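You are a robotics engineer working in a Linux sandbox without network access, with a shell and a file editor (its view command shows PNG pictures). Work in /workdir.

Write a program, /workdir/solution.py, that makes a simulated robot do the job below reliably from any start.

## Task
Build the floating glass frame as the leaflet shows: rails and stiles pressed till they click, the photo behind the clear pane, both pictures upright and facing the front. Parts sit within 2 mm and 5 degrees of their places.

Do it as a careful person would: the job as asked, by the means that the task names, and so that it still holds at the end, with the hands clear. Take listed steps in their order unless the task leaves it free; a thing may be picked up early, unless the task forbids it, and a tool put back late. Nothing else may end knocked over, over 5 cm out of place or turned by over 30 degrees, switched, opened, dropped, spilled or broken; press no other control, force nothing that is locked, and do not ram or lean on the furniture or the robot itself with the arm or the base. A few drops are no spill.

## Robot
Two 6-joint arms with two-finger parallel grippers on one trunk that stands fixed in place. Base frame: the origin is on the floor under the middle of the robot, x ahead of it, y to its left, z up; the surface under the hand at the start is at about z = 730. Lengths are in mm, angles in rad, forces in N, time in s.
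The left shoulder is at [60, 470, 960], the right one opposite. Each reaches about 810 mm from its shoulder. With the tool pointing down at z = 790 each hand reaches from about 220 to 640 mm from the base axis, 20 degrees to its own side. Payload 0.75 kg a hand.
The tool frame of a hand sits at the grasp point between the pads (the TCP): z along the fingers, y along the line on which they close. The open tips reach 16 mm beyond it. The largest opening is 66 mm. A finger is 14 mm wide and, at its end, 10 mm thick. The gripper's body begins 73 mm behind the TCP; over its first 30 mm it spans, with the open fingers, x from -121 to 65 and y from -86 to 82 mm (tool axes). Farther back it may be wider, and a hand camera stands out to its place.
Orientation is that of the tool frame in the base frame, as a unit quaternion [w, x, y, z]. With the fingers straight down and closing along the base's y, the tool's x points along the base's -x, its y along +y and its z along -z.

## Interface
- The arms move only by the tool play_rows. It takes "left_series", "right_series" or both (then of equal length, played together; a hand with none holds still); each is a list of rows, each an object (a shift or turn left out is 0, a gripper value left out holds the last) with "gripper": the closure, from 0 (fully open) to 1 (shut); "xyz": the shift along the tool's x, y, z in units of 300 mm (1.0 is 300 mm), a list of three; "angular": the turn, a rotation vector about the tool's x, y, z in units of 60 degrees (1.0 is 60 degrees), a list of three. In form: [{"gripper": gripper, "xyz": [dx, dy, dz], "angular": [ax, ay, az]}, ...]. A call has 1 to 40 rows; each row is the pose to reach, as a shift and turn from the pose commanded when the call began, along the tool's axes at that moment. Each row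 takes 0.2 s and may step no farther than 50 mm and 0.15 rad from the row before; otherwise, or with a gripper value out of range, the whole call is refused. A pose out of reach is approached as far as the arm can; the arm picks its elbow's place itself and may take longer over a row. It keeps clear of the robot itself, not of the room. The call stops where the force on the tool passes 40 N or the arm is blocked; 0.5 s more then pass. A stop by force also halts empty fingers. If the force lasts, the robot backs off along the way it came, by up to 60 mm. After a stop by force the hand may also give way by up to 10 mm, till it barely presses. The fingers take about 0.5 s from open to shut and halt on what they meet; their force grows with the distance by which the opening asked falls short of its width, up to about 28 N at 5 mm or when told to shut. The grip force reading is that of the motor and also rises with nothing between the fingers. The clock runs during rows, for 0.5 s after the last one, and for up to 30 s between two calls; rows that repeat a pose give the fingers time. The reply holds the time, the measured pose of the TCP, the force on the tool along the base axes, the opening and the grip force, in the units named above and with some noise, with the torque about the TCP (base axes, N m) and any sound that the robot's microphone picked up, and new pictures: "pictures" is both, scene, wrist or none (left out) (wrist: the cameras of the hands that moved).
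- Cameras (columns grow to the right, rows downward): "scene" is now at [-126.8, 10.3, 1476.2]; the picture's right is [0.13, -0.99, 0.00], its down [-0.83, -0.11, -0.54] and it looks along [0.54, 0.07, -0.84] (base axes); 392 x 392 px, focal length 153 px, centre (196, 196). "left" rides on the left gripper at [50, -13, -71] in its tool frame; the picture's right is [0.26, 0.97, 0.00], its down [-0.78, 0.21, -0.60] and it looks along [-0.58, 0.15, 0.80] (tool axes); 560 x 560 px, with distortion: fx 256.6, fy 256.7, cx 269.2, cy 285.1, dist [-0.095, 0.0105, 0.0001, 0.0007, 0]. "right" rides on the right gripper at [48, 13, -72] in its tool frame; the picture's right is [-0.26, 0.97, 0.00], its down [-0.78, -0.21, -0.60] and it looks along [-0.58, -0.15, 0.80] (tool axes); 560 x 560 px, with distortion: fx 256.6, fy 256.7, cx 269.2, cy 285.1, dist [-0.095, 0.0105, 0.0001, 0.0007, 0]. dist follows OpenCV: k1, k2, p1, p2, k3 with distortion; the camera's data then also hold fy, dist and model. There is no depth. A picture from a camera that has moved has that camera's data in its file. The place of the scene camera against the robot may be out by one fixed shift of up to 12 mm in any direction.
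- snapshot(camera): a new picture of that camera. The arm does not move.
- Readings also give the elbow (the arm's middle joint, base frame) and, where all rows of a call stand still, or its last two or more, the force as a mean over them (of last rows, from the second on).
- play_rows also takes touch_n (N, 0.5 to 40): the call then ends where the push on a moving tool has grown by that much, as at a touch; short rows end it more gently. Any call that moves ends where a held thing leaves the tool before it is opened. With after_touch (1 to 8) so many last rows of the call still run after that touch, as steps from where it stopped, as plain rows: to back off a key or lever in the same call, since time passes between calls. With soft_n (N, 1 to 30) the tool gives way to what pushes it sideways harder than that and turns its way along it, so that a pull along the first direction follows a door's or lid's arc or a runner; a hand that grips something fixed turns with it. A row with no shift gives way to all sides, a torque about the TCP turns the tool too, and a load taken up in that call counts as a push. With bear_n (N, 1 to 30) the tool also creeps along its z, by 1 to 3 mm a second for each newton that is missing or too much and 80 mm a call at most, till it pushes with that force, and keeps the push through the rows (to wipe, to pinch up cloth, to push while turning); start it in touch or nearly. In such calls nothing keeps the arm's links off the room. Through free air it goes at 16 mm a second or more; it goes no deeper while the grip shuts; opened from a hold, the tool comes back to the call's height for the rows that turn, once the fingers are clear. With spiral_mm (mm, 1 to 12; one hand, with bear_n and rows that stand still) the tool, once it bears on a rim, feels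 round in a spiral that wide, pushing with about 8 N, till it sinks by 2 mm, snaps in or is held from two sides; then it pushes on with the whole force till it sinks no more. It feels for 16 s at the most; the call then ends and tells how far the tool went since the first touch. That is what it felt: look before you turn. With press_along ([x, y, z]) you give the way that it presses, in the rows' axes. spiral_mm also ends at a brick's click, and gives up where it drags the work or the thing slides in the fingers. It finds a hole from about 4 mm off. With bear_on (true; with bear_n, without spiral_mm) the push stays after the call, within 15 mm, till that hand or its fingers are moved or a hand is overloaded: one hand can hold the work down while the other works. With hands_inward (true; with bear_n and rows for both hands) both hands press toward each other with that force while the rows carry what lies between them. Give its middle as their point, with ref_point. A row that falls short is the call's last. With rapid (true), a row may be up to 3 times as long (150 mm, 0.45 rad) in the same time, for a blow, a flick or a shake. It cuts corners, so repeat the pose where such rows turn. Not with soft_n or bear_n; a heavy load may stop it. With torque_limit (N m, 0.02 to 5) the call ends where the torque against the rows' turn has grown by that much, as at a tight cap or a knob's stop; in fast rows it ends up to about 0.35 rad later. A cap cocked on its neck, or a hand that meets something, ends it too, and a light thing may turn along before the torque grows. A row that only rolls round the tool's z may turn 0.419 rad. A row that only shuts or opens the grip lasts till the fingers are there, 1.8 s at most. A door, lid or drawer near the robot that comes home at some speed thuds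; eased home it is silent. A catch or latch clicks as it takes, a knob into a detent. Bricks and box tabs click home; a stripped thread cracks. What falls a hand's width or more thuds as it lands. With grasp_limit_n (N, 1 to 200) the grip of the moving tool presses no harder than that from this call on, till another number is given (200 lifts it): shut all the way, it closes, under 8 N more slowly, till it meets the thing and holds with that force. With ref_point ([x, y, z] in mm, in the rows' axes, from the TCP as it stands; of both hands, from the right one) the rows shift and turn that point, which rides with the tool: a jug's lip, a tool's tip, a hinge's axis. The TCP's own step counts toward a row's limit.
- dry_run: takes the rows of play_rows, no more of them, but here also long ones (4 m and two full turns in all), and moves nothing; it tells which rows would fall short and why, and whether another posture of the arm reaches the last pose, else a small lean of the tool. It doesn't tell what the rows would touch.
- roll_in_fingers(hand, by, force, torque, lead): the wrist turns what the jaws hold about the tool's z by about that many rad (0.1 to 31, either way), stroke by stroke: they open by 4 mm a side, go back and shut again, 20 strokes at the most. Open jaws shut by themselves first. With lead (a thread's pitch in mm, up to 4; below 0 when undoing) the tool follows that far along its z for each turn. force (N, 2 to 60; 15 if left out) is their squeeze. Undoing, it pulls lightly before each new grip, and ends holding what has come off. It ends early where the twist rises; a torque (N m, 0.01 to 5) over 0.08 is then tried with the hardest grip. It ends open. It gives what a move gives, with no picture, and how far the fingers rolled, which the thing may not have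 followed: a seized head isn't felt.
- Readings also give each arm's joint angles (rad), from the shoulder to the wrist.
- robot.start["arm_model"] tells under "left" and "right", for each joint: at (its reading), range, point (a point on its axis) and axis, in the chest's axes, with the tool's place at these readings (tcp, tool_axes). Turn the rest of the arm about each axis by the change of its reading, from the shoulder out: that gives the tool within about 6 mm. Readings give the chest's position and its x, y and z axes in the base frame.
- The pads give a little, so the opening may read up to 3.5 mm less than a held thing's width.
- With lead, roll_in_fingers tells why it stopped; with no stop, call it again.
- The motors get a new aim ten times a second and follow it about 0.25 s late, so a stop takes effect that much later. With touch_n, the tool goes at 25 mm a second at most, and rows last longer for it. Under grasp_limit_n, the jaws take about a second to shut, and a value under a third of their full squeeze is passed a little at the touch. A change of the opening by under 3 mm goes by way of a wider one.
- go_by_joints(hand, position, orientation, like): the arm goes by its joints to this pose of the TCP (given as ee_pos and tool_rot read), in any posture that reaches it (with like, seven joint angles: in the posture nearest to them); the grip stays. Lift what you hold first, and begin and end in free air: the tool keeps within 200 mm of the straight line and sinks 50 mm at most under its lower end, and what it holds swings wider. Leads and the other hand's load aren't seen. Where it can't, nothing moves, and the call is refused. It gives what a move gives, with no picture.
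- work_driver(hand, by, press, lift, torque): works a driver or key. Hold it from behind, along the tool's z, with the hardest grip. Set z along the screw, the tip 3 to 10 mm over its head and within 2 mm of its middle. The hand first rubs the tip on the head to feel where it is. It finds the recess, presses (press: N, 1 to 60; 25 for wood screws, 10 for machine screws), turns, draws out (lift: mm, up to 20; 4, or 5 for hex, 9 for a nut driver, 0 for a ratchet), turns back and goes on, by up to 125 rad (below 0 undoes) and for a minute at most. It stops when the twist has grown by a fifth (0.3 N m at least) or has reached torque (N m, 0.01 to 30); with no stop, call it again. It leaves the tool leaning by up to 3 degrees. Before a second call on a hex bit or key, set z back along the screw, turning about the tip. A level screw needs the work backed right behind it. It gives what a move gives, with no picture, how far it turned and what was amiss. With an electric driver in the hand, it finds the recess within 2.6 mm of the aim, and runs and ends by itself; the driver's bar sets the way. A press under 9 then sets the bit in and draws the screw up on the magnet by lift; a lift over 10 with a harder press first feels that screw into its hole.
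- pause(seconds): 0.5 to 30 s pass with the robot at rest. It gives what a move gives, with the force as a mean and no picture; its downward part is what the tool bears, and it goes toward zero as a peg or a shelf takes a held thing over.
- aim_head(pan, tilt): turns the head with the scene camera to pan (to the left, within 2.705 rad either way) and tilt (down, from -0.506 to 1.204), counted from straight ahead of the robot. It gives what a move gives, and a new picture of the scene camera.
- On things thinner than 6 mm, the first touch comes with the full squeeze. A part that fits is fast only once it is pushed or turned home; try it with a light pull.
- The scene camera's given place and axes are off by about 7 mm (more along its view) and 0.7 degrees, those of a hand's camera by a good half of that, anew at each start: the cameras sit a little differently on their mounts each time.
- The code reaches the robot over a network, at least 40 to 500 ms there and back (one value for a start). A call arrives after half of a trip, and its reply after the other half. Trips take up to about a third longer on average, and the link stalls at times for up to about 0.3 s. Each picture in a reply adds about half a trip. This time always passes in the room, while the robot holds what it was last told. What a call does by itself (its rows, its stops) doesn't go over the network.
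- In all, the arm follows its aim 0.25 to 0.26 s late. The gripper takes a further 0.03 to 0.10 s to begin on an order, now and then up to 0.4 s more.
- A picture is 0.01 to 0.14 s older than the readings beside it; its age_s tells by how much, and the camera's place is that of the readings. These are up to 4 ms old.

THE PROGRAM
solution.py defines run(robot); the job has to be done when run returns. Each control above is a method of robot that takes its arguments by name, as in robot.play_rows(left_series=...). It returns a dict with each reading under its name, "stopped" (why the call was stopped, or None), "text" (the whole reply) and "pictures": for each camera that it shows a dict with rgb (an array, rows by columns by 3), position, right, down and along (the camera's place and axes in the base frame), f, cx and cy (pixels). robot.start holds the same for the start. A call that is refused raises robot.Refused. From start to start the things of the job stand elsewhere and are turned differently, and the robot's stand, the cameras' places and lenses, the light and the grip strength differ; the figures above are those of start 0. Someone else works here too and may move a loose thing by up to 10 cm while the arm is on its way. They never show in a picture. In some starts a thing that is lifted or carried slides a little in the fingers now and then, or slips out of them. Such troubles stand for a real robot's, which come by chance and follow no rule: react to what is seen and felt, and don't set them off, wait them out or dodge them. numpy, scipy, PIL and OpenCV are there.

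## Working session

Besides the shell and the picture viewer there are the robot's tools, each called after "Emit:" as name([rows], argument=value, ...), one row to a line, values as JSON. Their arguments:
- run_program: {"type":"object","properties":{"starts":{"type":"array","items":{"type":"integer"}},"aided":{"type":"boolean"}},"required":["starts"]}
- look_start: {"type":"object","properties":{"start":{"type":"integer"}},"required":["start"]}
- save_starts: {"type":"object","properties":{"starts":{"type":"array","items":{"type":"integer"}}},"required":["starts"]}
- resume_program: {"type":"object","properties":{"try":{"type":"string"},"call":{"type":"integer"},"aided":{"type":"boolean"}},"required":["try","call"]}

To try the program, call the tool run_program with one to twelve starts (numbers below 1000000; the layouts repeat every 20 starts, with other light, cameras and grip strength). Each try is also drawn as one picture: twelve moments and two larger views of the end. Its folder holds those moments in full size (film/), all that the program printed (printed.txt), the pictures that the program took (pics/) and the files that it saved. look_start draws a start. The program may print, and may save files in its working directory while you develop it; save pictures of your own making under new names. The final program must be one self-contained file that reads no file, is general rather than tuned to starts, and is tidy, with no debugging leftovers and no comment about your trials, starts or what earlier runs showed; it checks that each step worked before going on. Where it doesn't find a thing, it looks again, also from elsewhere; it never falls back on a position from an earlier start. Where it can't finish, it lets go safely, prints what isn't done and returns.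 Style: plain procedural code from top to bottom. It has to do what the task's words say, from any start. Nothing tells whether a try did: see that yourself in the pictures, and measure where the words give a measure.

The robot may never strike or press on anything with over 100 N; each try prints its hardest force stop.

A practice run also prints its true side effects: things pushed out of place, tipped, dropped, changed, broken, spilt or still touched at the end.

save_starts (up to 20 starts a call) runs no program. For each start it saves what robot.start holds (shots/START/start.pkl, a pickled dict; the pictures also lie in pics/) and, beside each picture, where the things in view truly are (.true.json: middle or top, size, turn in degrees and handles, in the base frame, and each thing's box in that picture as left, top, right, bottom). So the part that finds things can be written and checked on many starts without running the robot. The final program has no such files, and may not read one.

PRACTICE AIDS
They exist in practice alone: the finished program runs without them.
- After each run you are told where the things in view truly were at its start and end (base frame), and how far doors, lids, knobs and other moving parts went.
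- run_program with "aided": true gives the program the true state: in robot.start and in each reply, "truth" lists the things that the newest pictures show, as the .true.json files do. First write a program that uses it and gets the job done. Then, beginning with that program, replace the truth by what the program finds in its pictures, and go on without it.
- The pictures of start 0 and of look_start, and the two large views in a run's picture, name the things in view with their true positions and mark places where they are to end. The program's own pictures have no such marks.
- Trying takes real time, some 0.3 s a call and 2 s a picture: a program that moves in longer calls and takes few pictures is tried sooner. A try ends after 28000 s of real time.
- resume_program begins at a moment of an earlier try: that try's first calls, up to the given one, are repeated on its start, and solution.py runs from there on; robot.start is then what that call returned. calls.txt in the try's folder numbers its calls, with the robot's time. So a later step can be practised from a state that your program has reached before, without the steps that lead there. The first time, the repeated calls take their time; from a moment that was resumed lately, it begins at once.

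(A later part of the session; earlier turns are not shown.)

```bash
cd /workdir && cat src/7fit.py src/8main.py; cat dev/dbg2.py dev/t9.py; cat lg lr lq ph
```

```text
# ---------------------------------------------------------------- fitting parts


def foot_corners(name):
    return np.array([(x, y, 1) for x in (-1, 1) for y in (-1, 1)]) * FOOT[name]


def foot_offsets(name):
    """How far the corners of a part's foot are from their places, along the plinth's axes, lowest first."""
    corners, thing = foot_corners(name), THING[name]
    offsets = apply(inv(where(THING["plinth"])) @ where(thing), corners) - apply(thing["goal"], corners)
    return offsets[np.argsort(offsets[:, 2])]


def height_of(name):
    return foot_offsets(name)[:, 2].mean()


def tool_over(hand, name, height, inset=0.0, lean=0.0):
    return tool_for(name, over(hand, name, THING[name]["goal"], height, inset, lean))


def levers(n, points):
    """How points that ride on a node move along the world's axes when the node moves."""
    T = where(n)
    axes = np.broadcast_to(T[:3, :3], (len(points), 3, 3))
    return np.concatenate([axes, np.cross(apply(inv(T), points)[:, None], axes)], axis=2)


def watch(hand, name, keep_off=()):
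    """Take an empty hand to where its camera tells best how a part's foot stands to what it enters."""
    loose = {other: node(where(THING[other]), spread(1.5, 1), form=SHAPES[other])
             for other in (name, *SUPPORTS.get(name, ("plinth",)))}
    built = [thing for other, thing in THING.items() if other not in loose and chain(thing)[0] is THING["plinth"]]
    hiding = [THING[other] for other in STANDS if other != name and THING[other]["parent"] is THING["board"]]
    hiding += robot_nodes()[2 - HANDS.index(hand):][:1]
    part, *supports = loose.values()
    corners = apply(part["T"], foot_corners(name))
    nearest = np.argmin([np.linalg.norm(corners - support["T"][:3, 3], axis=1) for support in supports], axis=0)
    gap = np.concatenate([levers(part, corners)] + [-levers(support, corners) * (nearest == k)[:, None, None]
                                                    for k, support in enumerate(supports)], axis=2)

    def worth(view, own_hand):
        things, free = [part, *supports, *built, *hiding, own_hand], [part, *supports, own_hand["parent"]]
        edges = visible_edges(view, things)
        useful = edges["plain"] & (edges["owner"] < len(loose) + len(built))
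        edges = {key: value[useful] for key, value in edges.items()}
        J = edge_jacobian(view, edges, things, free)
        cov = np.linalg.inv(np.linalg.inv(joint_covariance(free)) + J.T @ (J * edge_trust(edges["line"])[:, None]))
        return -np.log(np.einsum("cij,jk,cik->", gap, cov[:-6, :-6], gap) + 8e3 * np.trace(cov[3:5, 3:5])) / 2

    go_and_face(hand, corners.mean(0), (50, 230), worth, keep_off)


def look_at_work(name, shaken=True):
    """Look at a held part with both cameras; after contact it, and the plinth, may have shifted."""
    if shaken:
        loosen(name, 1, 1.5)
        loosen("plinth", 1.2, .4)
    sunk = name == "clear pane" and height_of(name) < ENTRY[name] - 20    # in front of the photo it hardly shows
    counts = interpret(snapshots(HANDS)) if sunk else look_at_held(HANDS, name)
    if not (sunk or shows(counts[name])):
        raise Trouble(f"the {name} does not show in the fingers")
    if not shows(counts["plinth"]):
        loosen("plinth", 4, 1.5)
        if not look(HANDS, ["plinth"]):
            raise Missing("plinth", "is not where it was")


def check_grip(name):
    if name in RAILS and (inv(THING[name]["T"]) @ PAD)[2, 3] > SHAPES[name]["bulk"][0][7, 2] + 3:
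        raise Trouble(f"the {name} has slid down to the finger tips")


def carry_over(hand, name):
    """Carry a held part over its seat and set the other hand to watch."""
    thing = THING[name]
    check_grip(name)
    cost, thing["goal"] = fitting(hand, name, (0, inv(thing["T"]), ARM[hand]["width"]), seat_scene(name), False)
    if cost == np.inf:
        raise Trouble(f"the grip on the {name} does not suit its place")
    stages = ((ENTRY[name] + 24, 1, 1), (ENTRY[name], 1, 1), (ENTRY[name] - 6,), (RELEASE.get(name, 0),))
    postures = [angles(ARM[hand]["geometry"], tool_over(hand, name, *stage)) for stage in stages]
    make_way(hand, postures)
    travel(hand, postures[0])
    watch(OTHER[hand], name, [solid for q in postures[1:] for solid in arm_solids(hand, q)])
    look_at_work(name)
    check_grip(name)


def hover(hand, name, height, aside=(0, 0)):
    """Hold a part ready to enter its seat, by small corrections in free air. Returns whether it was there already."""
    T = shift(*aside) @ tool_over(hand, name, height, 1, 1)
    aimed = apply(T @ THING[name]["T"], foot_corners(name))
    allowed = [*np.clip(np.multiply(TACTICS[name]["inset"], .4), .45, 1.5), 2] + .2 * (aimed - aimed.min(0))[:, 2:]
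    for attempt in range(10):
        miss = (apply(where(THING[name]), foot_corners(name)) - aimed) @ where(THING["plinth"])[:3, :3]
        if (np.abs(miss) < allowed * (1.3 if attempt == 0 else .9 + attempt / 10)).all():
            return attempt == 0
        glide(hand, T, 3)
    return False


def press(hand, name, steps, jiggle=0.0):
    """Push a held part through its foot, in steps of (tool pose, force along the plinth's axes)."""
    axes = where(THING["plinth"])[:3, :3]
    bear(hand, [(T, axes @ force) for T, force in steps], apply(THING[name]["T"], FOOT[name] * Z), jiggle)


def probe(hand, name):
    """Feel a part's leading corner into a narrow gap: set it down lightly; where it is held up, lift and aim anew."""
    entry = ENTRY[name]
    for attempt in range(6):
        glide(hand, tool_over(hand, name, entry - 2.5, 1, 1), 1.5, touching=True)
        reached = foot_offsets(name)[0, 2]
        if reached > entry - 4:
            glide(hand, tool_over(hand, name, max(min(reached, entry) - 3, entry - 5.5), 1, 1), 1.5, touching=True)
        if foot_offsets(name)[0, 2] < entry - 2:
            return True
        glide(hand, shift(z=6) @ tool(hand), 3)
        if attempt % 2:
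            look_at_work(name)
        hover(hand, name, entry + 5, RNG.normal(0, .15 * attempt, 2))
    return False


def enter(hand, name):
    """Get a part's foot into its seat: one corner first, well inside, then slid to the walls till the rest drops in."""
    tactics, entry, corner = TACTICS[name], ENTRY[name], leading_corner(hand, name)
    clear, rest, down = entry + (11 if name in PANES else 5), entry - tactics["dip"], tactics["push"][2]
    glide(hand, tool_over(hand, name, clear + 5, 1, 1), 5)
    for _ in range(3):
        look_at_work(name, False)
        if hover(hand, name, clear):
            break
    if down:
        heights = [*np.linspace(clear, rest, 5)[1:], rest]
        press(hand, name, [(tool_over(hand, name, z, 1, 1), -down * Z * (z == rest)) for z in heights])
    elif not probe(hand, name):
        return False
    for strength in (1, 1.6, 2.3):
        x, y = strength * corner * tactics["push"][:2]
        lower, steps = entry - (8 if name in PANES else 6), []
        for t in (.35, .7, 1, 1, 1, 1) if x else ():
            steps.append((tool_over(hand, name, rest, (1 - t, 1), 1), [t * x, 0, -down]))
        for t in (.35, .7, 1, 1, 1, 1, 1) if y else ():
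            steps.append((tool_over(hand, name, rest, (x == 0, 1 - t), 1), [x, t * y, -down]))
        for t in (.2, .4, .6, .8, 1, 1, 1, 1):
            steps.append((tool_over(hand, name, rest + (lower - rest) * t, (x == 0, 0), 1 - (1 - LAST_LEAN) * t),
                          [.7 * x, .7 * y, -down - 1.5]))
        press(hand, name, steps, 1 if down else .6)
        look_at_work(name)
        offsets = foot_offsets(name)
        if (offsets[0, :2] * corner > [1.8 if name == "clear pane" else 3.5, 4.5 if name in PANES else 2.5]).any():
            return False    # it has slid past its seat
        if offsets[2, 2] < entry - 1.5:
            return True
        if not y:
            return False
    return False


def push_home(hand, name, clicks):
    """Straighten a part that has entered its seat, and push it down to its place; rails and stiles till they click."""
    end, lean, stalls, seen_at = RELEASE.get(name, 0), LAST_LEAN, 0, height_of(name)
    sideways = .3 * leading_corner(hand, name) * TACTICS[name]["push"][:2]
    while ROBOT["clicks"] <= clicks and stalls < 3 and (lean or height_of(name) > end + 1.5 + 2 * (stalls > 0)):
        height, shares = height_of(name), (.15, .3, .5, .7, .85, 1, 1, 1, 1) if lean or stalls else (.35, .7, 1, 1)
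        force = [*sideways * [lean > 0 or name in PANES, lean > 0], -2 - stalls]
        steps = [(tool_over(hand, name, height + max(-8, end - height) * t, (name == "photo pane", 0), lean * (1 - t)),
                  force) for t in shares]
        press(hand, name, steps, .8 if lean or stalls else 0)
        if lean or height_of(name) > height - 1 or height_of(name) < max(seen_at - 35, end + 1.5):
            look_at_work(name)
            seen_at = height_of(name)
        lean, stalls = 0, stalls + 1 if height_of(name) > height - 1 else 0
    if name in RAILS + STILES:
        snap_in(hand, name, 3 if name == "top rail" else clicks)    # the top rail presses every joint home
        return height_of(name) < 5
    return height_of(name) < end + 3.5


def snap_in(hand, name, clicks):
    """Press a part ever harder till more than so many clicks have been heard, or harder than any joint needs."""
    for force in (7, 11, 15, 19):
        if ROBOT["clicks"] > clicks and height_of(name) < 2.5:
            return
        press(hand, name, [(tool_over(hand, name, min(height_of(name), 1)), -force * Z)] * 6, .6)
        look_at_work(name)


def let_go(hand, name):
    """Leave a part in its seat and see that it stays there."""
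    ease_off(hand)
    lodge(THING[name], THING["plinth"], THING[name]["goal"], *PLAY[name])
    draw_back(hand, ARM[hand]["width"] + SPARE)
    loosen("plinth", 1.2, .4)
    for _ in range(3):
        if look(HANDS, [name]):
            return
        watch(OTHER[hand], name)
    raise Missing(name, "does not show in its seat")


def lean_of(name):
    """Look how far the top of a part that stands loose in a slot is from its place."""
    thing, views = THING[name], snapshots(HANDS)
    interpret(views)
    leans = [PLACES[name] @ shift(y=thing["T"][1, 3]) @ turn(Y, degrees) for degrees in (-2.4, -1.2, 0, 1.2, 2.4)]
    lodge(thing, THING["plinth"], likeliest(views, name, leans, spread(*PLAY[name])), *PLAY[name])
    return apply(inv(PLACES[name]) @ thing["T"], SHAPES[name]["bulk"][0][7] * Z)[0]


def leave_upright(hand, name):
    """Let go of a part that could lean in its slot, and nudge it between the fingers till it stands by itself."""
    narrow, wide = ARM[hand]["width"] + 7, ARM[hand]["width"] + 26
    ease_off(hand)
    lodge(THING[name], THING["plinth"], inv(where(THING["plinth"])) @ where(THING[name]), *PLAY[name])
    start, across, opening = tool(hand), where(THING["plinth"])[:3, 0], narrow
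    set_grip(hand, opening)
    for _ in range(60):
        call("pause", seconds=1.5)
        lean = lean_of(name)
        upright = abs(lean) < 2.3
        if upright and opening == wide:
            break
        if upright or opening == wide:
            opening = wide if upright else narrow
            set_grip(hand, opening)
        else:    # the finger that it leans on takes it most of the way, and it tips upright from there
            aside = across @ (tool(hand) - start)[:3, 3] - np.sign(lean) * max(abs(lean) - 2.2, .8)
            glide(hand, pose(across * np.clip(aside, -8, 8)) @ start, .7)
    draw_back(hand, wide)
    if abs(lean_of(name)) > 3.3:
        print(f"The {name} leans in its slot.")


def has_dropped_in(hand, name):
    """Look whether a part that has left the fingers over its seat stands in it."""
    thing = THING[name]
    draw_back(hand, ARM[hand]["width"] + SPARE)
    lodge(thing, THING["plinth"], thing["goal"], *PLAY[name])
    T = likeliest(snapshots(HANDS), name, [shift(z=z) @ thing["goal"] for z in (0, 3, 6)], spread((.5, .5, 1.5), 1))
    lodge(thing, THING["plinth"], T, *PLAY[name])
    return look(HANDS, [name])


def fit_in(hand, name):
    """Put a held part into its place and let go of it."""
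    carry_over(hand, name)
    for _ in range(4):
        clicks = ROBOT["clicks"]
        try:
            home = (enter(hand, name) or ROBOT["clicks"] > clicks) and push_home(hand, name, clicks)
        except Missing:
            if holder(name) or not has_dropped_in(hand, name):
                raise
            if name in PANES:
                return None
            take_hold(hand, name, *THING[name]["grip"])
            home = push_home(hand, name, clicks)
        if home:
            return leave_upright(hand, name) if name == "backdrop" else let_go(hand, name)
        ease_off(hand)
        glide(hand, shift(z=ENTRY[name] + 14 - foot_offsets(name)[0, 2]) @ tool(hand), 5)
        look_at_work(name)
    raise Trouble(f"the {name} does not go into its seat")


# ---------------------------------------------------------------- the job


def find_again(name):
    """Look for a thing that is not where it was thought to be."""
    if name == "plinth":
        for hand in HANDS:
            travel(hand, RESTING[hand])
        find_plinth()
    elif holder(name):
        look_at_held(HANDS, name)
    elif name in RAILS + STILES:
        hints = [shift(*bulk(name)[0].mean(0)[:2], BOARD_TOP + 14)] if name in THING else []
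        THING.pop(name, None)
        search_board(hints)
    else:
        thing = THING[name] = in_stand(name, THING["board"])
        for mm in (3, 8, 16):
            hand = min(HANDS, key=lambda h: apart(SHOULDERS[h], where(thing))[0])
            overlook(hand, pose(bulk(name)[0].mean(0)))
            loosen(name, mm / 2, .5)
            thing["cov"] = thing["cov"] + spread((0, mm, 0), (0, 1.5, 0))
            if look([hand], [name]):
                thing["home"] = shift(y=thing["T"][1, 3] - thing["home"][1, 3]) @ thing["home"]
                return
        raise Trouble(f"the {name} is not to be found")


def install(name):
    """Fetch a part and fit it, starting afresh after whatever goes wrong."""
    missing = []
    for ROBOT["setbacks"] in range(8):
        try:
            for hand in HANDS if ROBOT["setbacks"] else ():
                ease_off(hand)
            while missing:
                find_again(missing[-1])
                missing.pop()
            return fit_in(fetch(name), name)
        except Trouble as trouble:
            print(f"{trouble}; trying again")
            if isinstance(trouble, Missing):
                missing.append(trouble.name)
            elif holder(name) and name in RAILS + STILES:
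                THING[name]["stop"] = THING[name]["origin"]
    raise Trouble(f"the {name} could not be fitted")


def clear_hands():
    """Put back what a hand still holds, and take both hands away from the work."""
    for hand in HANDS:
        try:
            for name in held(hand):
                put_down(hand, name, THING[name]["origin"])
            travel(hand, RESTING[hand])
        except Trouble as trouble:
            print(f"The {hand} hand stays where it is: {trouble}.")


def run(robot):
    to_do = list(PLACES)
    try:
        get_bearings(robot)
        while to_do:
            install(to_do[0])
            print(f"The {to_do.pop(0)} is in its place.")
    except Trouble as trouble:
        print(f"Giving up: {trouble}. Not fitted: {', '.join(to_do)}.")
    clear_hands()


# ======== DEBUG HARNESS (not part of the solution)
import sys, pickle, time, io, os, traceback
np.set_printoptions(precision=2, suppress=True, linewidth=220)
DBG = {'n': 0, 'rgb': {}, 't0': time.time(), 't': 0, 'off': False}
def tw(T):
    d = twist(T); return np.r_[d[:3], np.degrees(d[3:])].round(2)
def sd(n):
    d = np.sqrt(np.diag(n['cov'])); return np.r_[d[:3], np.degrees(d[3:])].round(2)
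LOGF = None
def P(*a):
    global LOGF
    if LOGF is None: LOGF = sys.stdout if DBG['off'] else open('log.txt', 'w')
    print('[%d %.0fs]' % (DBG['n'], DBG['t']), *a, file=LOGF, flush=True)
_make_view = make_view
def make_view(picture, camera_node):
    v = _make_view(picture, camera_node); v['call'] = DBG['n']
    DBG['rgb'][id(v['image'])] = (v['image'], cv2.imencode('.png', picture['rgb'])[1])
    for k in list(DBG['rgb'])[:-8]:
        if not any(a.get('view', {}).get('image') is DBG['rgb'][k][0] for a in ARM.values()): del DBG['rgb'][k]
    return v
class _Pk(pickle.Pickler):
    def persistent_id(self, o):
        if isinstance(o, dict) and 'tangents' in o:
            for k, s in SHAPES.items():
                if s is o: return ('s', k)
        if isinstance(o, np.ndarray) and id(o) in DBG['rgb']: return ('i', DBG['rgb'][id(o)][1].tobytes())
class _Up(pickle.Unpickler):
    def persistent_load(self, p):
        if p[0] == 's': return SHAPES[p[1]]
        b = np.frombuffer(p[1], np.uint8); im = cv2.GaussianBlur(cv2.imdecode(b, 1).astype(np.float32), (0, 0), .5) + 12
        DBG['rgb'][id(im)] = (im, b); return im
def dump(tag, **extra):
    if DBG['off']: return
    with open('%s_%03d.pkl' % (tag, DBG['n']), 'wb') as f:
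        _Pk(f).dump({'ARM': ARM, 'THING': THING, 'n': DBG['n'], 'JOB': {k: v for k, v in ROBOT.items() if k != 'robot'}, **extra})
def load(path):
    DBG['rgb'].clear()
    d = _Up(open(path, 'rb')).load()
    ARM.clear(); ARM.update(d['ARM']); THING.clear(); THING.update(d['THING']); ROBOT.update(d['JOB']); DBG['n'] = d['n']
    return d
_call = call
def call(control, **a):
    if DBG['t'] > DBG.get('cap', 1e9): raise Cap()
    r = _call(control, **a); DBG['n'] += 1; DBG['t'] = r.get('t', DBG['t']); DBG['key'] = keyof(r)
    if control == 'snapshot' and 'heard' in r['text']: P('SNAPSHOT', r['text'])
    if control != 'snapshot':
        hs = [h for h in HANDS if h + '_series' in a] or [a.get('hand', 'left')]; h = hs[0]
        extra = [l for l in r['text'].split('\n') if not l.startswith(('left_', 'right_', 'chest', 'head', 't:')) and 'joints allow' not in l]
        P('   ', h[0], len(a.get(h + '_series', [])), [k for k in a if 'series' not in k] or '', 'at', tool(h)[:3, 3], 'F', r[h + '_contact_force'], 'op', r[h + '_opening'], r['stopped'] or '', extra or '', {k: r[k] for k in r if 'sound' in k} or '')
    return r
_play = play
def play(hand, postures, *a, **k):
    r = _play(hand, postures, *a, **k); G = frames(ARM[hand]['geometry'], postures[-1])[-1]
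    P('        miss', tool(hand)[:3, 3] - G[:3, 3], np.degrees(twist(tool(hand) @ inv(G))[3:]), 'dq', np.degrees(ARM[hand]['q'] - postures[-1]), 'side', ARM[hand]['side'].astype(int))
    return r
_interpret = interpret
def interpret(views, wanted=(), **k):
    hands = [h for h in HANDS if any(v is ARM[h]['view'] for v in views)]
    dump('look', hands=hands, wanted=wanted, k=k)
    T0 = {h: tool(h) for h in HANDS}; W0 = {n: t['T'] for n, t in THING.items()}; t = time.process_time()
    c = _interpret(views, wanted, **k)
    P('LOOK', hands, wanted, '%.1fs' % (time.process_time() - t), ' '.join('%s %d/%d' % (n[:6], *v[:2]) + ('(%d/%d)' % (*v[3:],) if n in wanted else '') for n, v in c.items() if v[1]))
    for h in hands: P('      innov', h[0], tw(inv(T0[h]) @ tool(h)), 'sd', sd(ARM[h]['tool']))
    for n, th in THING.items():
        m = apart(W0[n], th['T'])
        if n in wanted or m[0] > 1 or m[1] > 1: P('      ', n, 'moved', tw(inv(W0[n]) @ th['T']), 'at', tw(inv(where(THING['plinth'])) @ where(th)), 'sd', sd(th))
    dump('seen', hands=hands)
    return c
def checkpoint(label):
    if DBG['off']: return
    dump('state'); open('states.txt','a').write('%d %s %s\n' % (DBG['n'], DBG.get('key'), label)); P('CHECKPOINT', label)
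def keyof(r):
    return '%.1f' % r['t'] if 'left_ee_pos' in r else '/'.join('%.0f' % x for x in list(r['pictures'].values())[0]['position'])
def resume(robot):
    if robot.start.get('t', 1) < .5: return None
    best = None
    for l in open('/workdir/resume.txt').read().splitlines():
        r, n = l.split()[:2]; n = int(n)
        f = [f for f in ('/workdir/runs/%s/%s_%03d.pkl' % (r, k, n) for k in ('state', 'seen')) if os.path.exists(f)][0]
        load(f); s = robot.start
        if 'left_ee_pos' in s: d = sum(np.linalg.norm(frames(nominal(h), ARM[h]['read'])[-1][:3, 3] - s[h + '_ee_pos']) for h in HANDS)
        else: d = sum(np.linalg.norm((frames(nominal(h), ARM[h]['read'])[-1] @ ARM[h]['camera']['T'])[:3, 3] - p['position']) for h, p in s['pictures'].items())
        if best is None or d < best[0]: best = d, f
    load(best[1]); ROBOT['robot'] = robot; P('RESUMED', best); print('RESUMED', best)
    return best[1]
def rel(name):
    T = inv(where(THING['plinth']) @ PLACES[name]) @ where(THING[name])
    return tw(T @ turn(Z, 180) if T[0, 0] < 0 else T)
_plan = plan
def plan(name):
    t = time.process_time(); r = _plan(name)
    P('PLAN', name, r[0], 'cost %.1f' % r[1][0], 'pad', (r[1][1] @ PAD)[:3, 3], 'dir', r[1][1][:3, 2], 'camx', r[1][1][:3, 0], 'stop', None if r[2] is None else tw(inv(where(THING['plinth'])) @ r[2]), '%.1fs' % (time.process_time() - t))
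    return r
_law = look_at_work
def look_at_work(name, *a, **k):
    _law(name, *a, **k); o = foot_offsets(name) if 'goal' in THING[name] else np.zeros((4, 3))
    T = inv(THING[name]['goal']) @ inv(where(THING['plinth'])) @ where(THING[name]); R = THING[name]['goal'][:3, :3]
    P('REL', name, 'low', o[0].round(1), 'z', o[1:, 2].round(1), 'rot', (R @ tw(T)[3:]).round(1), 'plinth', where(THING['plinth'])[:2, 3].round(1))
class Cap(BaseException): pass
def guarded(f):
    def run(robot):
        try: f(robot)
        except (Exception, Cap): P(traceback.format_exc()); print(traceback.format_exc()[-300:])
        P('END real %.0f s, cpu %.0f s' % (time.time() - DBG['t0'], time.process_time()))
    return run
def traced(f):
    def g(hand, name, *a):
        P('BEGIN', f.__name__, name, *a[:1]); r = f(hand, name, *a); P('RESULT', f.__name__, name, r); return r
    return g
enter, push_home, let_go, carry_over, probe = map(traced, (enter, push_home, let_go, carry_over, probe))
def FO(name):
    o = foot_offsets(name); return 'low', o[0].round(1), 'high', o[3].round(1)
_hover, _press, _glide, _to = hover, press, glide, lean_of
def hover(hand, name, *a):
    n = DBG['n']; r = _hover(hand, name, *a); P('HOVER', name, DBG['n'] - n, 'moves', *FO(name)); return r
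def press(hand, name, *a):
    _press(hand, name, *a); P('FOOT', *FO(name))
def glide(hand, goal, pace=12., touching=False):
    _glide(hand, goal, pace, touching)
    for name in held(hand):
        if touching and 'goal' in THING[name]: P('FOOT', *FO(name))
def lean_of(name):
    r = _to(name); P('TOP', r if r is None else round(r, 1), rel(name), 'tool', [apply(inv(where(THING['plinth']) @ PLACES[name]) @ tool(h), PAD[:3, 3]).round(1) for h in HANDS], [ARM[h]['opening'] for h in HANDS]); return r
_fit_in = fit_in
def fit_in(hand, name):
    checkpoint('held '+name); return _fit_in(hand, name)
_install = install
def install(name):
    DBG['cap'] = DBG['t'] + DBG.get('allow', 420)
    if THING[name]['parent'] is not THING['plinth']: _install(name)
    P('DONE', name, rel(name), 'clicks', ROBOT['clicks']); checkpoint('in ' + name); DBG['cap'] = 1e9
_print = print
def print(*a, **k):
    _print(*a, **k)
    if 'file' not in k and not DBG['off']: P('PRINT', *a)
DBG['allow'] = 900
run = guarded(run)
#!/bin/bash
# lg RUN from to [pattern-to-drop]
awk -v a=$2 -v b=$3 '/^\[[0-9]+ /{n=substr($1,2)+0} n>=a&&n<=b' runs/$1/log.txt | sed 's/  */ /g; s/\[ /[/g; s/ \]/]/g' | grep -v -E "${4:-XXXX}" | cut -c1-${W:-230}
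#!/bin/bash
# lr RUN from to : compact view
./lg $1 $2 $3 'miss \[|innov|moved|LOOK|BEGIN' | sed -E 's/ sd \[[^]]*\]//; s/ op [0-9.]+//; s/ [0-9]+s\]/]/; s/REL [a-z]+ [a-z]+/  R/; s/ at \[[^]]*\]//; s/plinth \[([-0-9.]+) ([-0-9.]+) ?[-0-9.]*\]/p \1 \2/; s/ F \[([-0-9.]+), ([-0-9.]+), ([-0-9.]+)\]/ F \1 \2 \3/; s/(HOVER|RESULT [a-z_]+) (photo pane|clear pane|top rail|bottom rail|first stile|second stile|backdrop)/\1/; s/ \(.low., array\(//; s/ seat \[0. 0. 0.\]//' | awk '/^\[[0-9]+\] [lr] /{printf "%s", $0; next} {sub(/^\[[0-9]+\] +/," "); print}' | cut -c1-${W:-260}
#!/bin/bash
# lq RUN from to : very compact view
W=2000 ./lr $1 $2 $3 | sed -E 's/(\[[0-9]+\] [lr] [0-9]+ F [-0-9.]+ [-0-9.]+ [-0-9.]+ )+ HOVER/ HOVER/; s/ seat \[[^]]*\]//; s/ p [-0-9.]+ [-0-9.]+//; s/out of reach, approached as far as the arm can//' | grep -v "HOVER 0" | cut -c1-${W:-170}
#!/bin/bash
# ph RUN PART : call range of a part
grep -E "(BEGIN carry_over|DONE) $2" runs/$1/log.txt | sed -E 's/^\[([0-9]+) .*(BEGIN|DONE).*/\1\2/' | tr '\n' ' '; echo
```

```bash
cd /workdir && ls runs/035_start148 | grep -v pkl | head -30; cat runs/035_start148/printed.txt; grep -E "DONE|PRINT|PLAN|RESULT" runs/035_start148/log.txt | cut -c1-200; ./ph 035_start148 "clear pane"; ./ph 035_start148 "photo pane"
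```

```text
calls.txt
film
film.png
log.txt
pics
printed.txt
solution.py
states.txt
the bottom rail has slipped out of the fingers; trying again
The bottom rail is in its place.
The first stile is in its place.
the second stile has slipped out of the fingers; trying again
The second stile is in its place.
The photo pane is in its place.
The clear pane is in its place.
The top rail is in its place.
The backdrop is in its place.
[5 20s] PLAN bottom rail left cost 0.8 pad [  0. -10.  17.] dir [ 0.  0. -1.] camx [-0. -1. -0.] stop None 5.4s
[15 63s] PRINT the bottom rail has slipped out of the fingers; trying again
[21 74s] PLAN bottom rail left cost 0.0 pad [ 0.  0. 17.] dir [ 0.  0. -1.] camx [-0. -1. -0.] stop None 5.7s
[34 112s] RESULT carry_over bottom rail None
[44 126s] RESULT enter bottom rail True
[44 126s] RESULT push_home bottom rail True
[49 132s] RESULT let_go bottom rail None
[49 132s] DONE bottom rail [-0.    0.04  0.12  0.07  0.02 -0.02] clicks 1
[49 132s] PRINT The bottom rail is in its place.
[49 132s] PLAN first stile right cost 1.3 pad [ 0.  0. 24.] dir [-1.  0.  0.] camx [-0.  0. -1.] stop [-171.91 -128.88   -6.    -76.79  -64.1   -76.79] 7.0s
[70 180s] PLAN first stile left cost 2.0 pad [ 0.  0. 50.] dir [-0.82  0.   -0.57] camx [-0.57 -0.    0.82] stop None 2.6s
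[85 225s] RESULT carry_over first stile None
[100 245s] RESULT enter first stile True
[103 249s] RESULT push_home first stile True
[108 255s] RESULT let_go first stile None
[108 255s] DONE first stile [-0.13  0.38  0.81 -0.11  0.04 -0.09] clicks 2
[108 255s] PRINT The first stile is in its place.
[108 255s] PLAN second stile left cost 0.5 pad [ 0.  0. 24.] dir [-0.91  0.   -0.42] camx [ 0.42 -0.   -0.91] stop None 3.8s
[120 284s] PRINT the second stile has slipped out of the fingers; trying again
[125 298s] PLAN second stile right cost 6.5 pad [  0.   0. 100.] dir [ 0.    0.97 -0.26] camx [-0.   -0.26 -0.97] stop [-84.39 -98.21 103.26  14.05 -75.02  40.69] 17.3s
[138 366s] PLAN second stile left cost 1.3 pad [ 0.  0. 24.] dir [-1.  0.  0.] camx [-0.  0. -1.] stop [-171.15 -161.54   -5.96  -81.23  -60.7   -81.22] 8.2s
[162 421s] PLAN second stile left cost 0.5 pad [ 0.  0. 24.] dir [-0.82  0.   -0.57] camx [ 0.57 -0.   -0.82] stop None 2.6s
[176 456s] RESULT carry_over second stile None
[186 468s] RESULT enter second stile True
[189 472s] RESULT push_home second stile True
[194 478s] RESULT let_go second stile None
[194 478s] DONE second stile [ 0.01  0.36  0.8  -0.08 -0.    0.22] clicks 3
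[194 478s] PRINT The second stile is in its place.
[194 478s] PLAN photo pane left cost 0.0 pad [  0.   0. 134.] dir [ 0.  0. -1.] camx [-0. -1. -0.] stop None 1.9s
[209 522s] RESULT carry_over photo pane None
[217 534s] RESULT probe photo pane True
[220 537s] RESULT enter photo pane True
[247 572s] RESULT push_home photo pane True
[252 577s] RESULT let_go photo pane None
[252 577s] DONE photo pane [ 0.54  0.07  0.2   0.04 -0.61  0.07] clicks 3
[252 577s] PRINT The photo pane is in its place.
[252 577s] PLAN clear pane left cost 0.0 pad [  0.   0. 134.] dir [ 0.  0. -1.] camx [-0. -1. -0.] stop None 5.1s
[266 617s] RESULT carry_over clear pane None
[286 641s] DONE clear pane [ 1.86  0.19  2.67 -0.59 -1.03 -0.3 ] clicks 3
[286 641s] PRINT The clear pane is in its place.
[286 641s] PLAN top rail right cost 0.0 pad [ 0.  0. 10.] dir [ 0.  0. -1.] camx [-0. -1. -0.] stop [-127.06 -147.63  -19.91   -0.01   -0.      4.91] 10.5s
[303 684s] PLAN top rail left cost 0.0 pad [ 0.  0. 10.] dir [ 0.  0. -1.] camx [-0. -1. -0.] stop None 3.9s
[318 728s] RESULT carry_over top rail None
[332 745s] RESULT enter top rail True
[332 745s] RESULT push_home top rail True
[337 751s] RESULT let_go top rail None
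[337 751s] DONE top rail [ 0.02  0.18  1.14  0.08  0.01 -0.06] clicks 4
[337 751s] PRINT The top rail is in its place.
[337 751s] PLAN backdrop right cost 2.5 pad [  0. -32. 203.] dir [ 0.    0.95 -0.31] camx [-0.    0.31  0.95] stop None 1.8s
[353 806s] RESULT carry_over backdrop None
[362 821s] RESULT probe backdrop True
[365 825s] RESULT enter backdrop True
[371 833s] RESULT push_home backdrop True
[397 893s] DONE backdrop [-0.1   0.12  1.59 -0.    0.01  0.01] clicks 4
[397 893s] PRINT The backdrop is in its place.
262BEGIN 286DONE 
204BEGIN 252DONE 
```

```bash
cd /workdir && for r in 138 141; do grep -E "DONE|PRINT" runs/035_start$r/log.txt | cut -c1-200; done
```

```text
[40 164s] DONE bottom rail [-0.07  0.11 -0.1   0.03  0.01 -0.01] clicks 1
[40 164s] PRINT The bottom rail is in its place.
[94 305s] DONE first stile [-0.18  0.23  0.52 -0.01 -0.01 -0.15] clicks 2
[94 305s] PRINT The first stile is in its place.
[129 388s] DONE second stile [ 0.1  -0.21  0.47  0.04  0.    0.06] clicks 3
[129 388s] PRINT The second stile is in its place.
[188 496s] DONE photo pane [ 0.25 -0.05 -0.77  0.15 -1.17  0.57] clicks 3
[188 496s] PRINT The photo pane is in its place.
[244 620s] DONE clear pane [-0.03  0.5  -0.06 -0.33 -0.05 -0.  ] clicks 3
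[244 620s] PRINT The clear pane is in its place.
[299 757s] DONE top rail [-0.23 -0.25  2.46 -0.07  0.    0.03] clicks 3
[299 757s] PRINT The top rail is in its place.
[378 937s] DONE backdrop [-0.12 -0.19  0.79  0.1   0.13  0.02] clicks 3
[378 937s] PRINT The backdrop is in its place.
[73 206s] DONE bottom rail [0.12 0.12 1.19 0.04 0.02 0.03] clicks 0
[73 206s] PRINT The bottom rail is in its place.
[126 332s] DONE first stile [-0.1   0.35  1.48 -0.06 -0.06 -0.3 ] clicks 1
[126 332s] PRINT The first stile is in its place.
[169 420s] DONE second stile [ 0.01 -0.33  0.31  0.09 -0.    0.23] clicks 2
[169 420s] PRINT The second stile is in its place.
[226 516s] DONE photo pane [-2.14  0.69  0.42 -0.22  0.77 -0.1 ] clicks 2
[226 516s] PRINT The photo pane is in its place.
[229 529s] PRINT the clear pane is not where it was; trying again
[281 640s] DONE clear pane [ 0.17 -0.58  0.25  0.3  -0.13 -0.71] clicks 2
[281 640s] PRINT The clear pane is in its place.
[323 739s] DONE top rail [ 0.1   0.13  1.93  0.11  0.   -0.01] clicks 3
[323 739s] PRINT The top rail is in its place.
[370 852s] DONE backdrop [ 0.1  -1.37  1.1  -0.21  0.08  0.02] clicks 3
[370 852s] PRINT The backdrop is in its place.
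```

```bash
cd /workdir && W=260 ./lg 035_start148 260 287 'innov|miss \['
```

```text
[260 597s] l 1 at [521.3 447.59 885.76] F [2.7, 0.7, 0.1] op 2.4 
[261 600s] l 8 at [520.33 447.54 918.24] F [1.6, -0.3, -1.6] op 2.4 
[262 600s] LOOK ['left'] ['clear pane'] 0.9s board 19/19 clear 152/249(152/200)
[262 600s] clear pane moved [0.18 -0.82 0.35 2.59 0.33 0.04] at [42.76 298.94 16.72 2.63 -1.54 1.07] sd [0.13 1.36 1.51 0.84 0.06 0.18]
[262 600s] CHECKPOINT held clear pane
[262 600s] BEGIN carry_over clear pane
[263 605s] l 19 at [441.21 176.08 1082.39] F [0.3, -0.9, -0.5] op 2.4 
[264 617s] r 7 at [380.53 8.77 1118.78] F [-0.7, -2.5, -2.7] op 66.1 
[266 617s] LOOK ['left', 'right'] ['clear pane'] 1.7s plinth 384/426 board 106/106 photo 240/353 clear 388/520(124/238) backdr 360/360 first 107/130 top ra 74/74 bottom 58/118 second 201/205
[266 617s] clear pane moved [3.31 -0.61 -4.31 -3.95 -1.22 -0.2] at [-30.71 -8.58 180.57 -14.23 -1.68 -0.45] sd [0.12 0.52 0.61 0.3 0.06 0.1]
[266 617s] REL clear pane low [-2.4 -10.2 155.6] z [155.7 181.4 181.5] rot [-14.2 -1.7 -0.4] plinth [476.9 144.4]
[266 617s] RESULT carry_over clear pane None
[266 617s] BEGIN enter clear pane
[267 620s] l 5 at [440.01 167.13 1082.73] F [-0.8, 2.1, -2.6] op 2.1 
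[269 620s] LOOK ['left', 'right'] ['clear pane'] 2.4s plinth 410/434 board 106/106 photo 304/424 clear 353/571(117/288) backdr 346/346 first 136/189 top ra 74/74 bottom 62/118 second 184/189
[269 620s] clear pane moved [2.82 -0.09 1.77 -0.6 -1. -0.09] at [-32.85 -8.17 182.33 -11.8 -1.18 0.22] sd [0.15 0.46 0.55 0.27 0.07 0.11]
[269 620s] REL clear pane low [-5.2 -9.3 159.6] z [159.6 181. 181.1] rot [-11.8 -1.2 0.2] plinth [476.9 144.4]
[270 625s] l 5 at [440.52 165.34 1077.13] F [0.2, 0.3, -1.3] op 2.1 
[270 625s] HOVER clear pane 1 moves low [-7.6 -8.7 153.6] high [-7.6 -6.8 173.4]
[272 625s] LOOK ['left', 'right'] ['clear pane'] 0.9s plinth 422/447 board 105/105 photo 276/493 clear 290/561(81/280) backdr 342/342 first 149/215 top ra 73/73 bottom 60/65 second 189/197
[272 625s] clear pane moved [1.72 -0.29 0.95 -0.53 -0.63 0.06] at [-33.1 -7.39 176.44 -11.36 -0.63 0.19] sd [0.19 0.4 0.49 0.26 0.09 0.12]
[272 625s] REL clear pane low [-5.5 -8.4 154.1] z [154.1 174.8 174.8] rot [-11.4 -0.6 0.2] plinth [476.9 144.4]
[273 628s] l 4 at [439.82 164.8 1077.19] F [-3.8, 3.5, -3.4] op 2.1 
[273 628s] HOVER clear pane 1 moves low [-7.7 -8.4 154.3] high [-7.6 -6.5 174.4]
[275 628s] LOOK ['left', 'right'] ['clear pane'] 0.8s plinth 431/439 board 105/105 photo 306/523 clear 281/554(80/276) backdr 340/342 first 161/226 top ra 73/73 bottom 50/56 second 179/184
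[275 628s] clear pane moved [1.84 0.06 0.28 -0.47 -0.7 0.01] at [-33.61 -7.61 176.5 -11.55 -0.81 0.14] sd [0.18 0.37 0.43 0.25 0.09 0.12]
[275 628s] REL clear pane low [-5.9 -8.7 154.] z [154. 175. 175.] rot [-11.6 -0.8 0.1] plinth [476.9 144.4]
[276 630s] l 4 at [439.16 162.45 1076.11] F [-5.4, 3.8, -4.4] op 2.1 
[276 630s] HOVER clear pane 1 moves low [-8.3 -9.4 153.2] high [-8.6 -7.5 173.2]
[276 630s] BEGIN probe clear pane
[277 633s] l 12 at [438.53 161.71 1070.48] F [-2.7, 0.5, -0.2] op 2.1 
[277 633s] FOOT low [-6.9 -12.5 147.2] high [-7.8 -10.2 168.9]
[278 635s] l 8 at [437.82 160.62 1068.53] F [-1.3, 0.5, 3.3] op 2.1 
[278 635s] FOOT low [-8.5 -13.5 145.3] high [-9. -11.3 166.9]
[279 637s] l 5 at [438.21 159.75 1070.47] F [3.6, -3.0, 1.6] op 0.1 stopped in row 5 (left hand): the held thing left the tool; the commanded pose is now the measured one ['stopped in row 5 (left hand): the held thing left the tool; the commanded pose is now t
[280 638s] l 1 at [438.51 160.05 1070.39] F [-0.4, 0.5, -0.3] op 5.9 
[281 639s] l 1 at [438.81 160.15 1070.2] F [0.3, 0.8, 0.9] op 20.0 
[282 641s] l 7 at [441.37 164.01 1103.8] F [-5.9, 3.4, -5.2] op 20.0 
[286 641s] LOOK ['left', 'right'] ['clear pane'] 1.8s plinth 444/470 board 119/119 photo 148/222 clear 187/360(182/296) backdr 346/346 first 171/202 top ra 73/73 bottom 61/67 second 178/182
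[286 641s] clear pane moved [1.95 0.19 0.66 -0.21 -0.84 -0.2] at [-25.89 0.19 14.67 -0.59 -1.03 -0.3] sd [0.25 0.5 0.5 0.22 0.12 0.21]
[286 641s] DONE clear pane [1.86 0.19 2.67 -0.59 -1.03 -0.3] clicks 3
[286 641s] CHECKPOINT in clear pane
[286 641s] PRINT The clear pane is in its place.
[286 641s] PLAN top rail right cost 0.0 pad [0. 0. 10.] dir [0. 0. -1.] camx [-0. -1. -0.] stop [-127.06 -147.63 -19.91 -0.01 -0. 4.91] 10.5s
[287 657s] r 1 at [379.35 8.93 1125.03] F [-1.7, -0.8, -1.9] op 46.1 
```

View /workdir/runs/035_start148/film.png

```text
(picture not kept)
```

```bash
cd /workdir && cat dev/show.py | head -50; python dev/show.py 035_start148 262 266 275 286
```

```text
# show.py RUN n n n : overlays of the fitted state after the looks at these calls
exec(open('dev/off.py').read()); exec(open('dev/dbg2.py').read()); DBG['off']=True
import glob
run='runs/'+sys.argv[1]; ims=[]
ns=[a for a in sys.argv[2:] if a[0]!='-']
for f in ([f'{run}/seen_{int(a):03d}.pkl' for a in ns] or sorted(glob.glob(run+'/seen_*.pkl'))):
    d=load(f)
    for h in d['hands']: ims.append(overlay(ARM[h]['view'],list(THING.values())+robot_nodes(),1.5 if '-b' in sys.argv else 1,text='%d %s'%(d['n'],h)))
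montage(ims,'pics/a.png',2 if '-b' in sys.argv else 3 if len(ims)<10 else 4)
```

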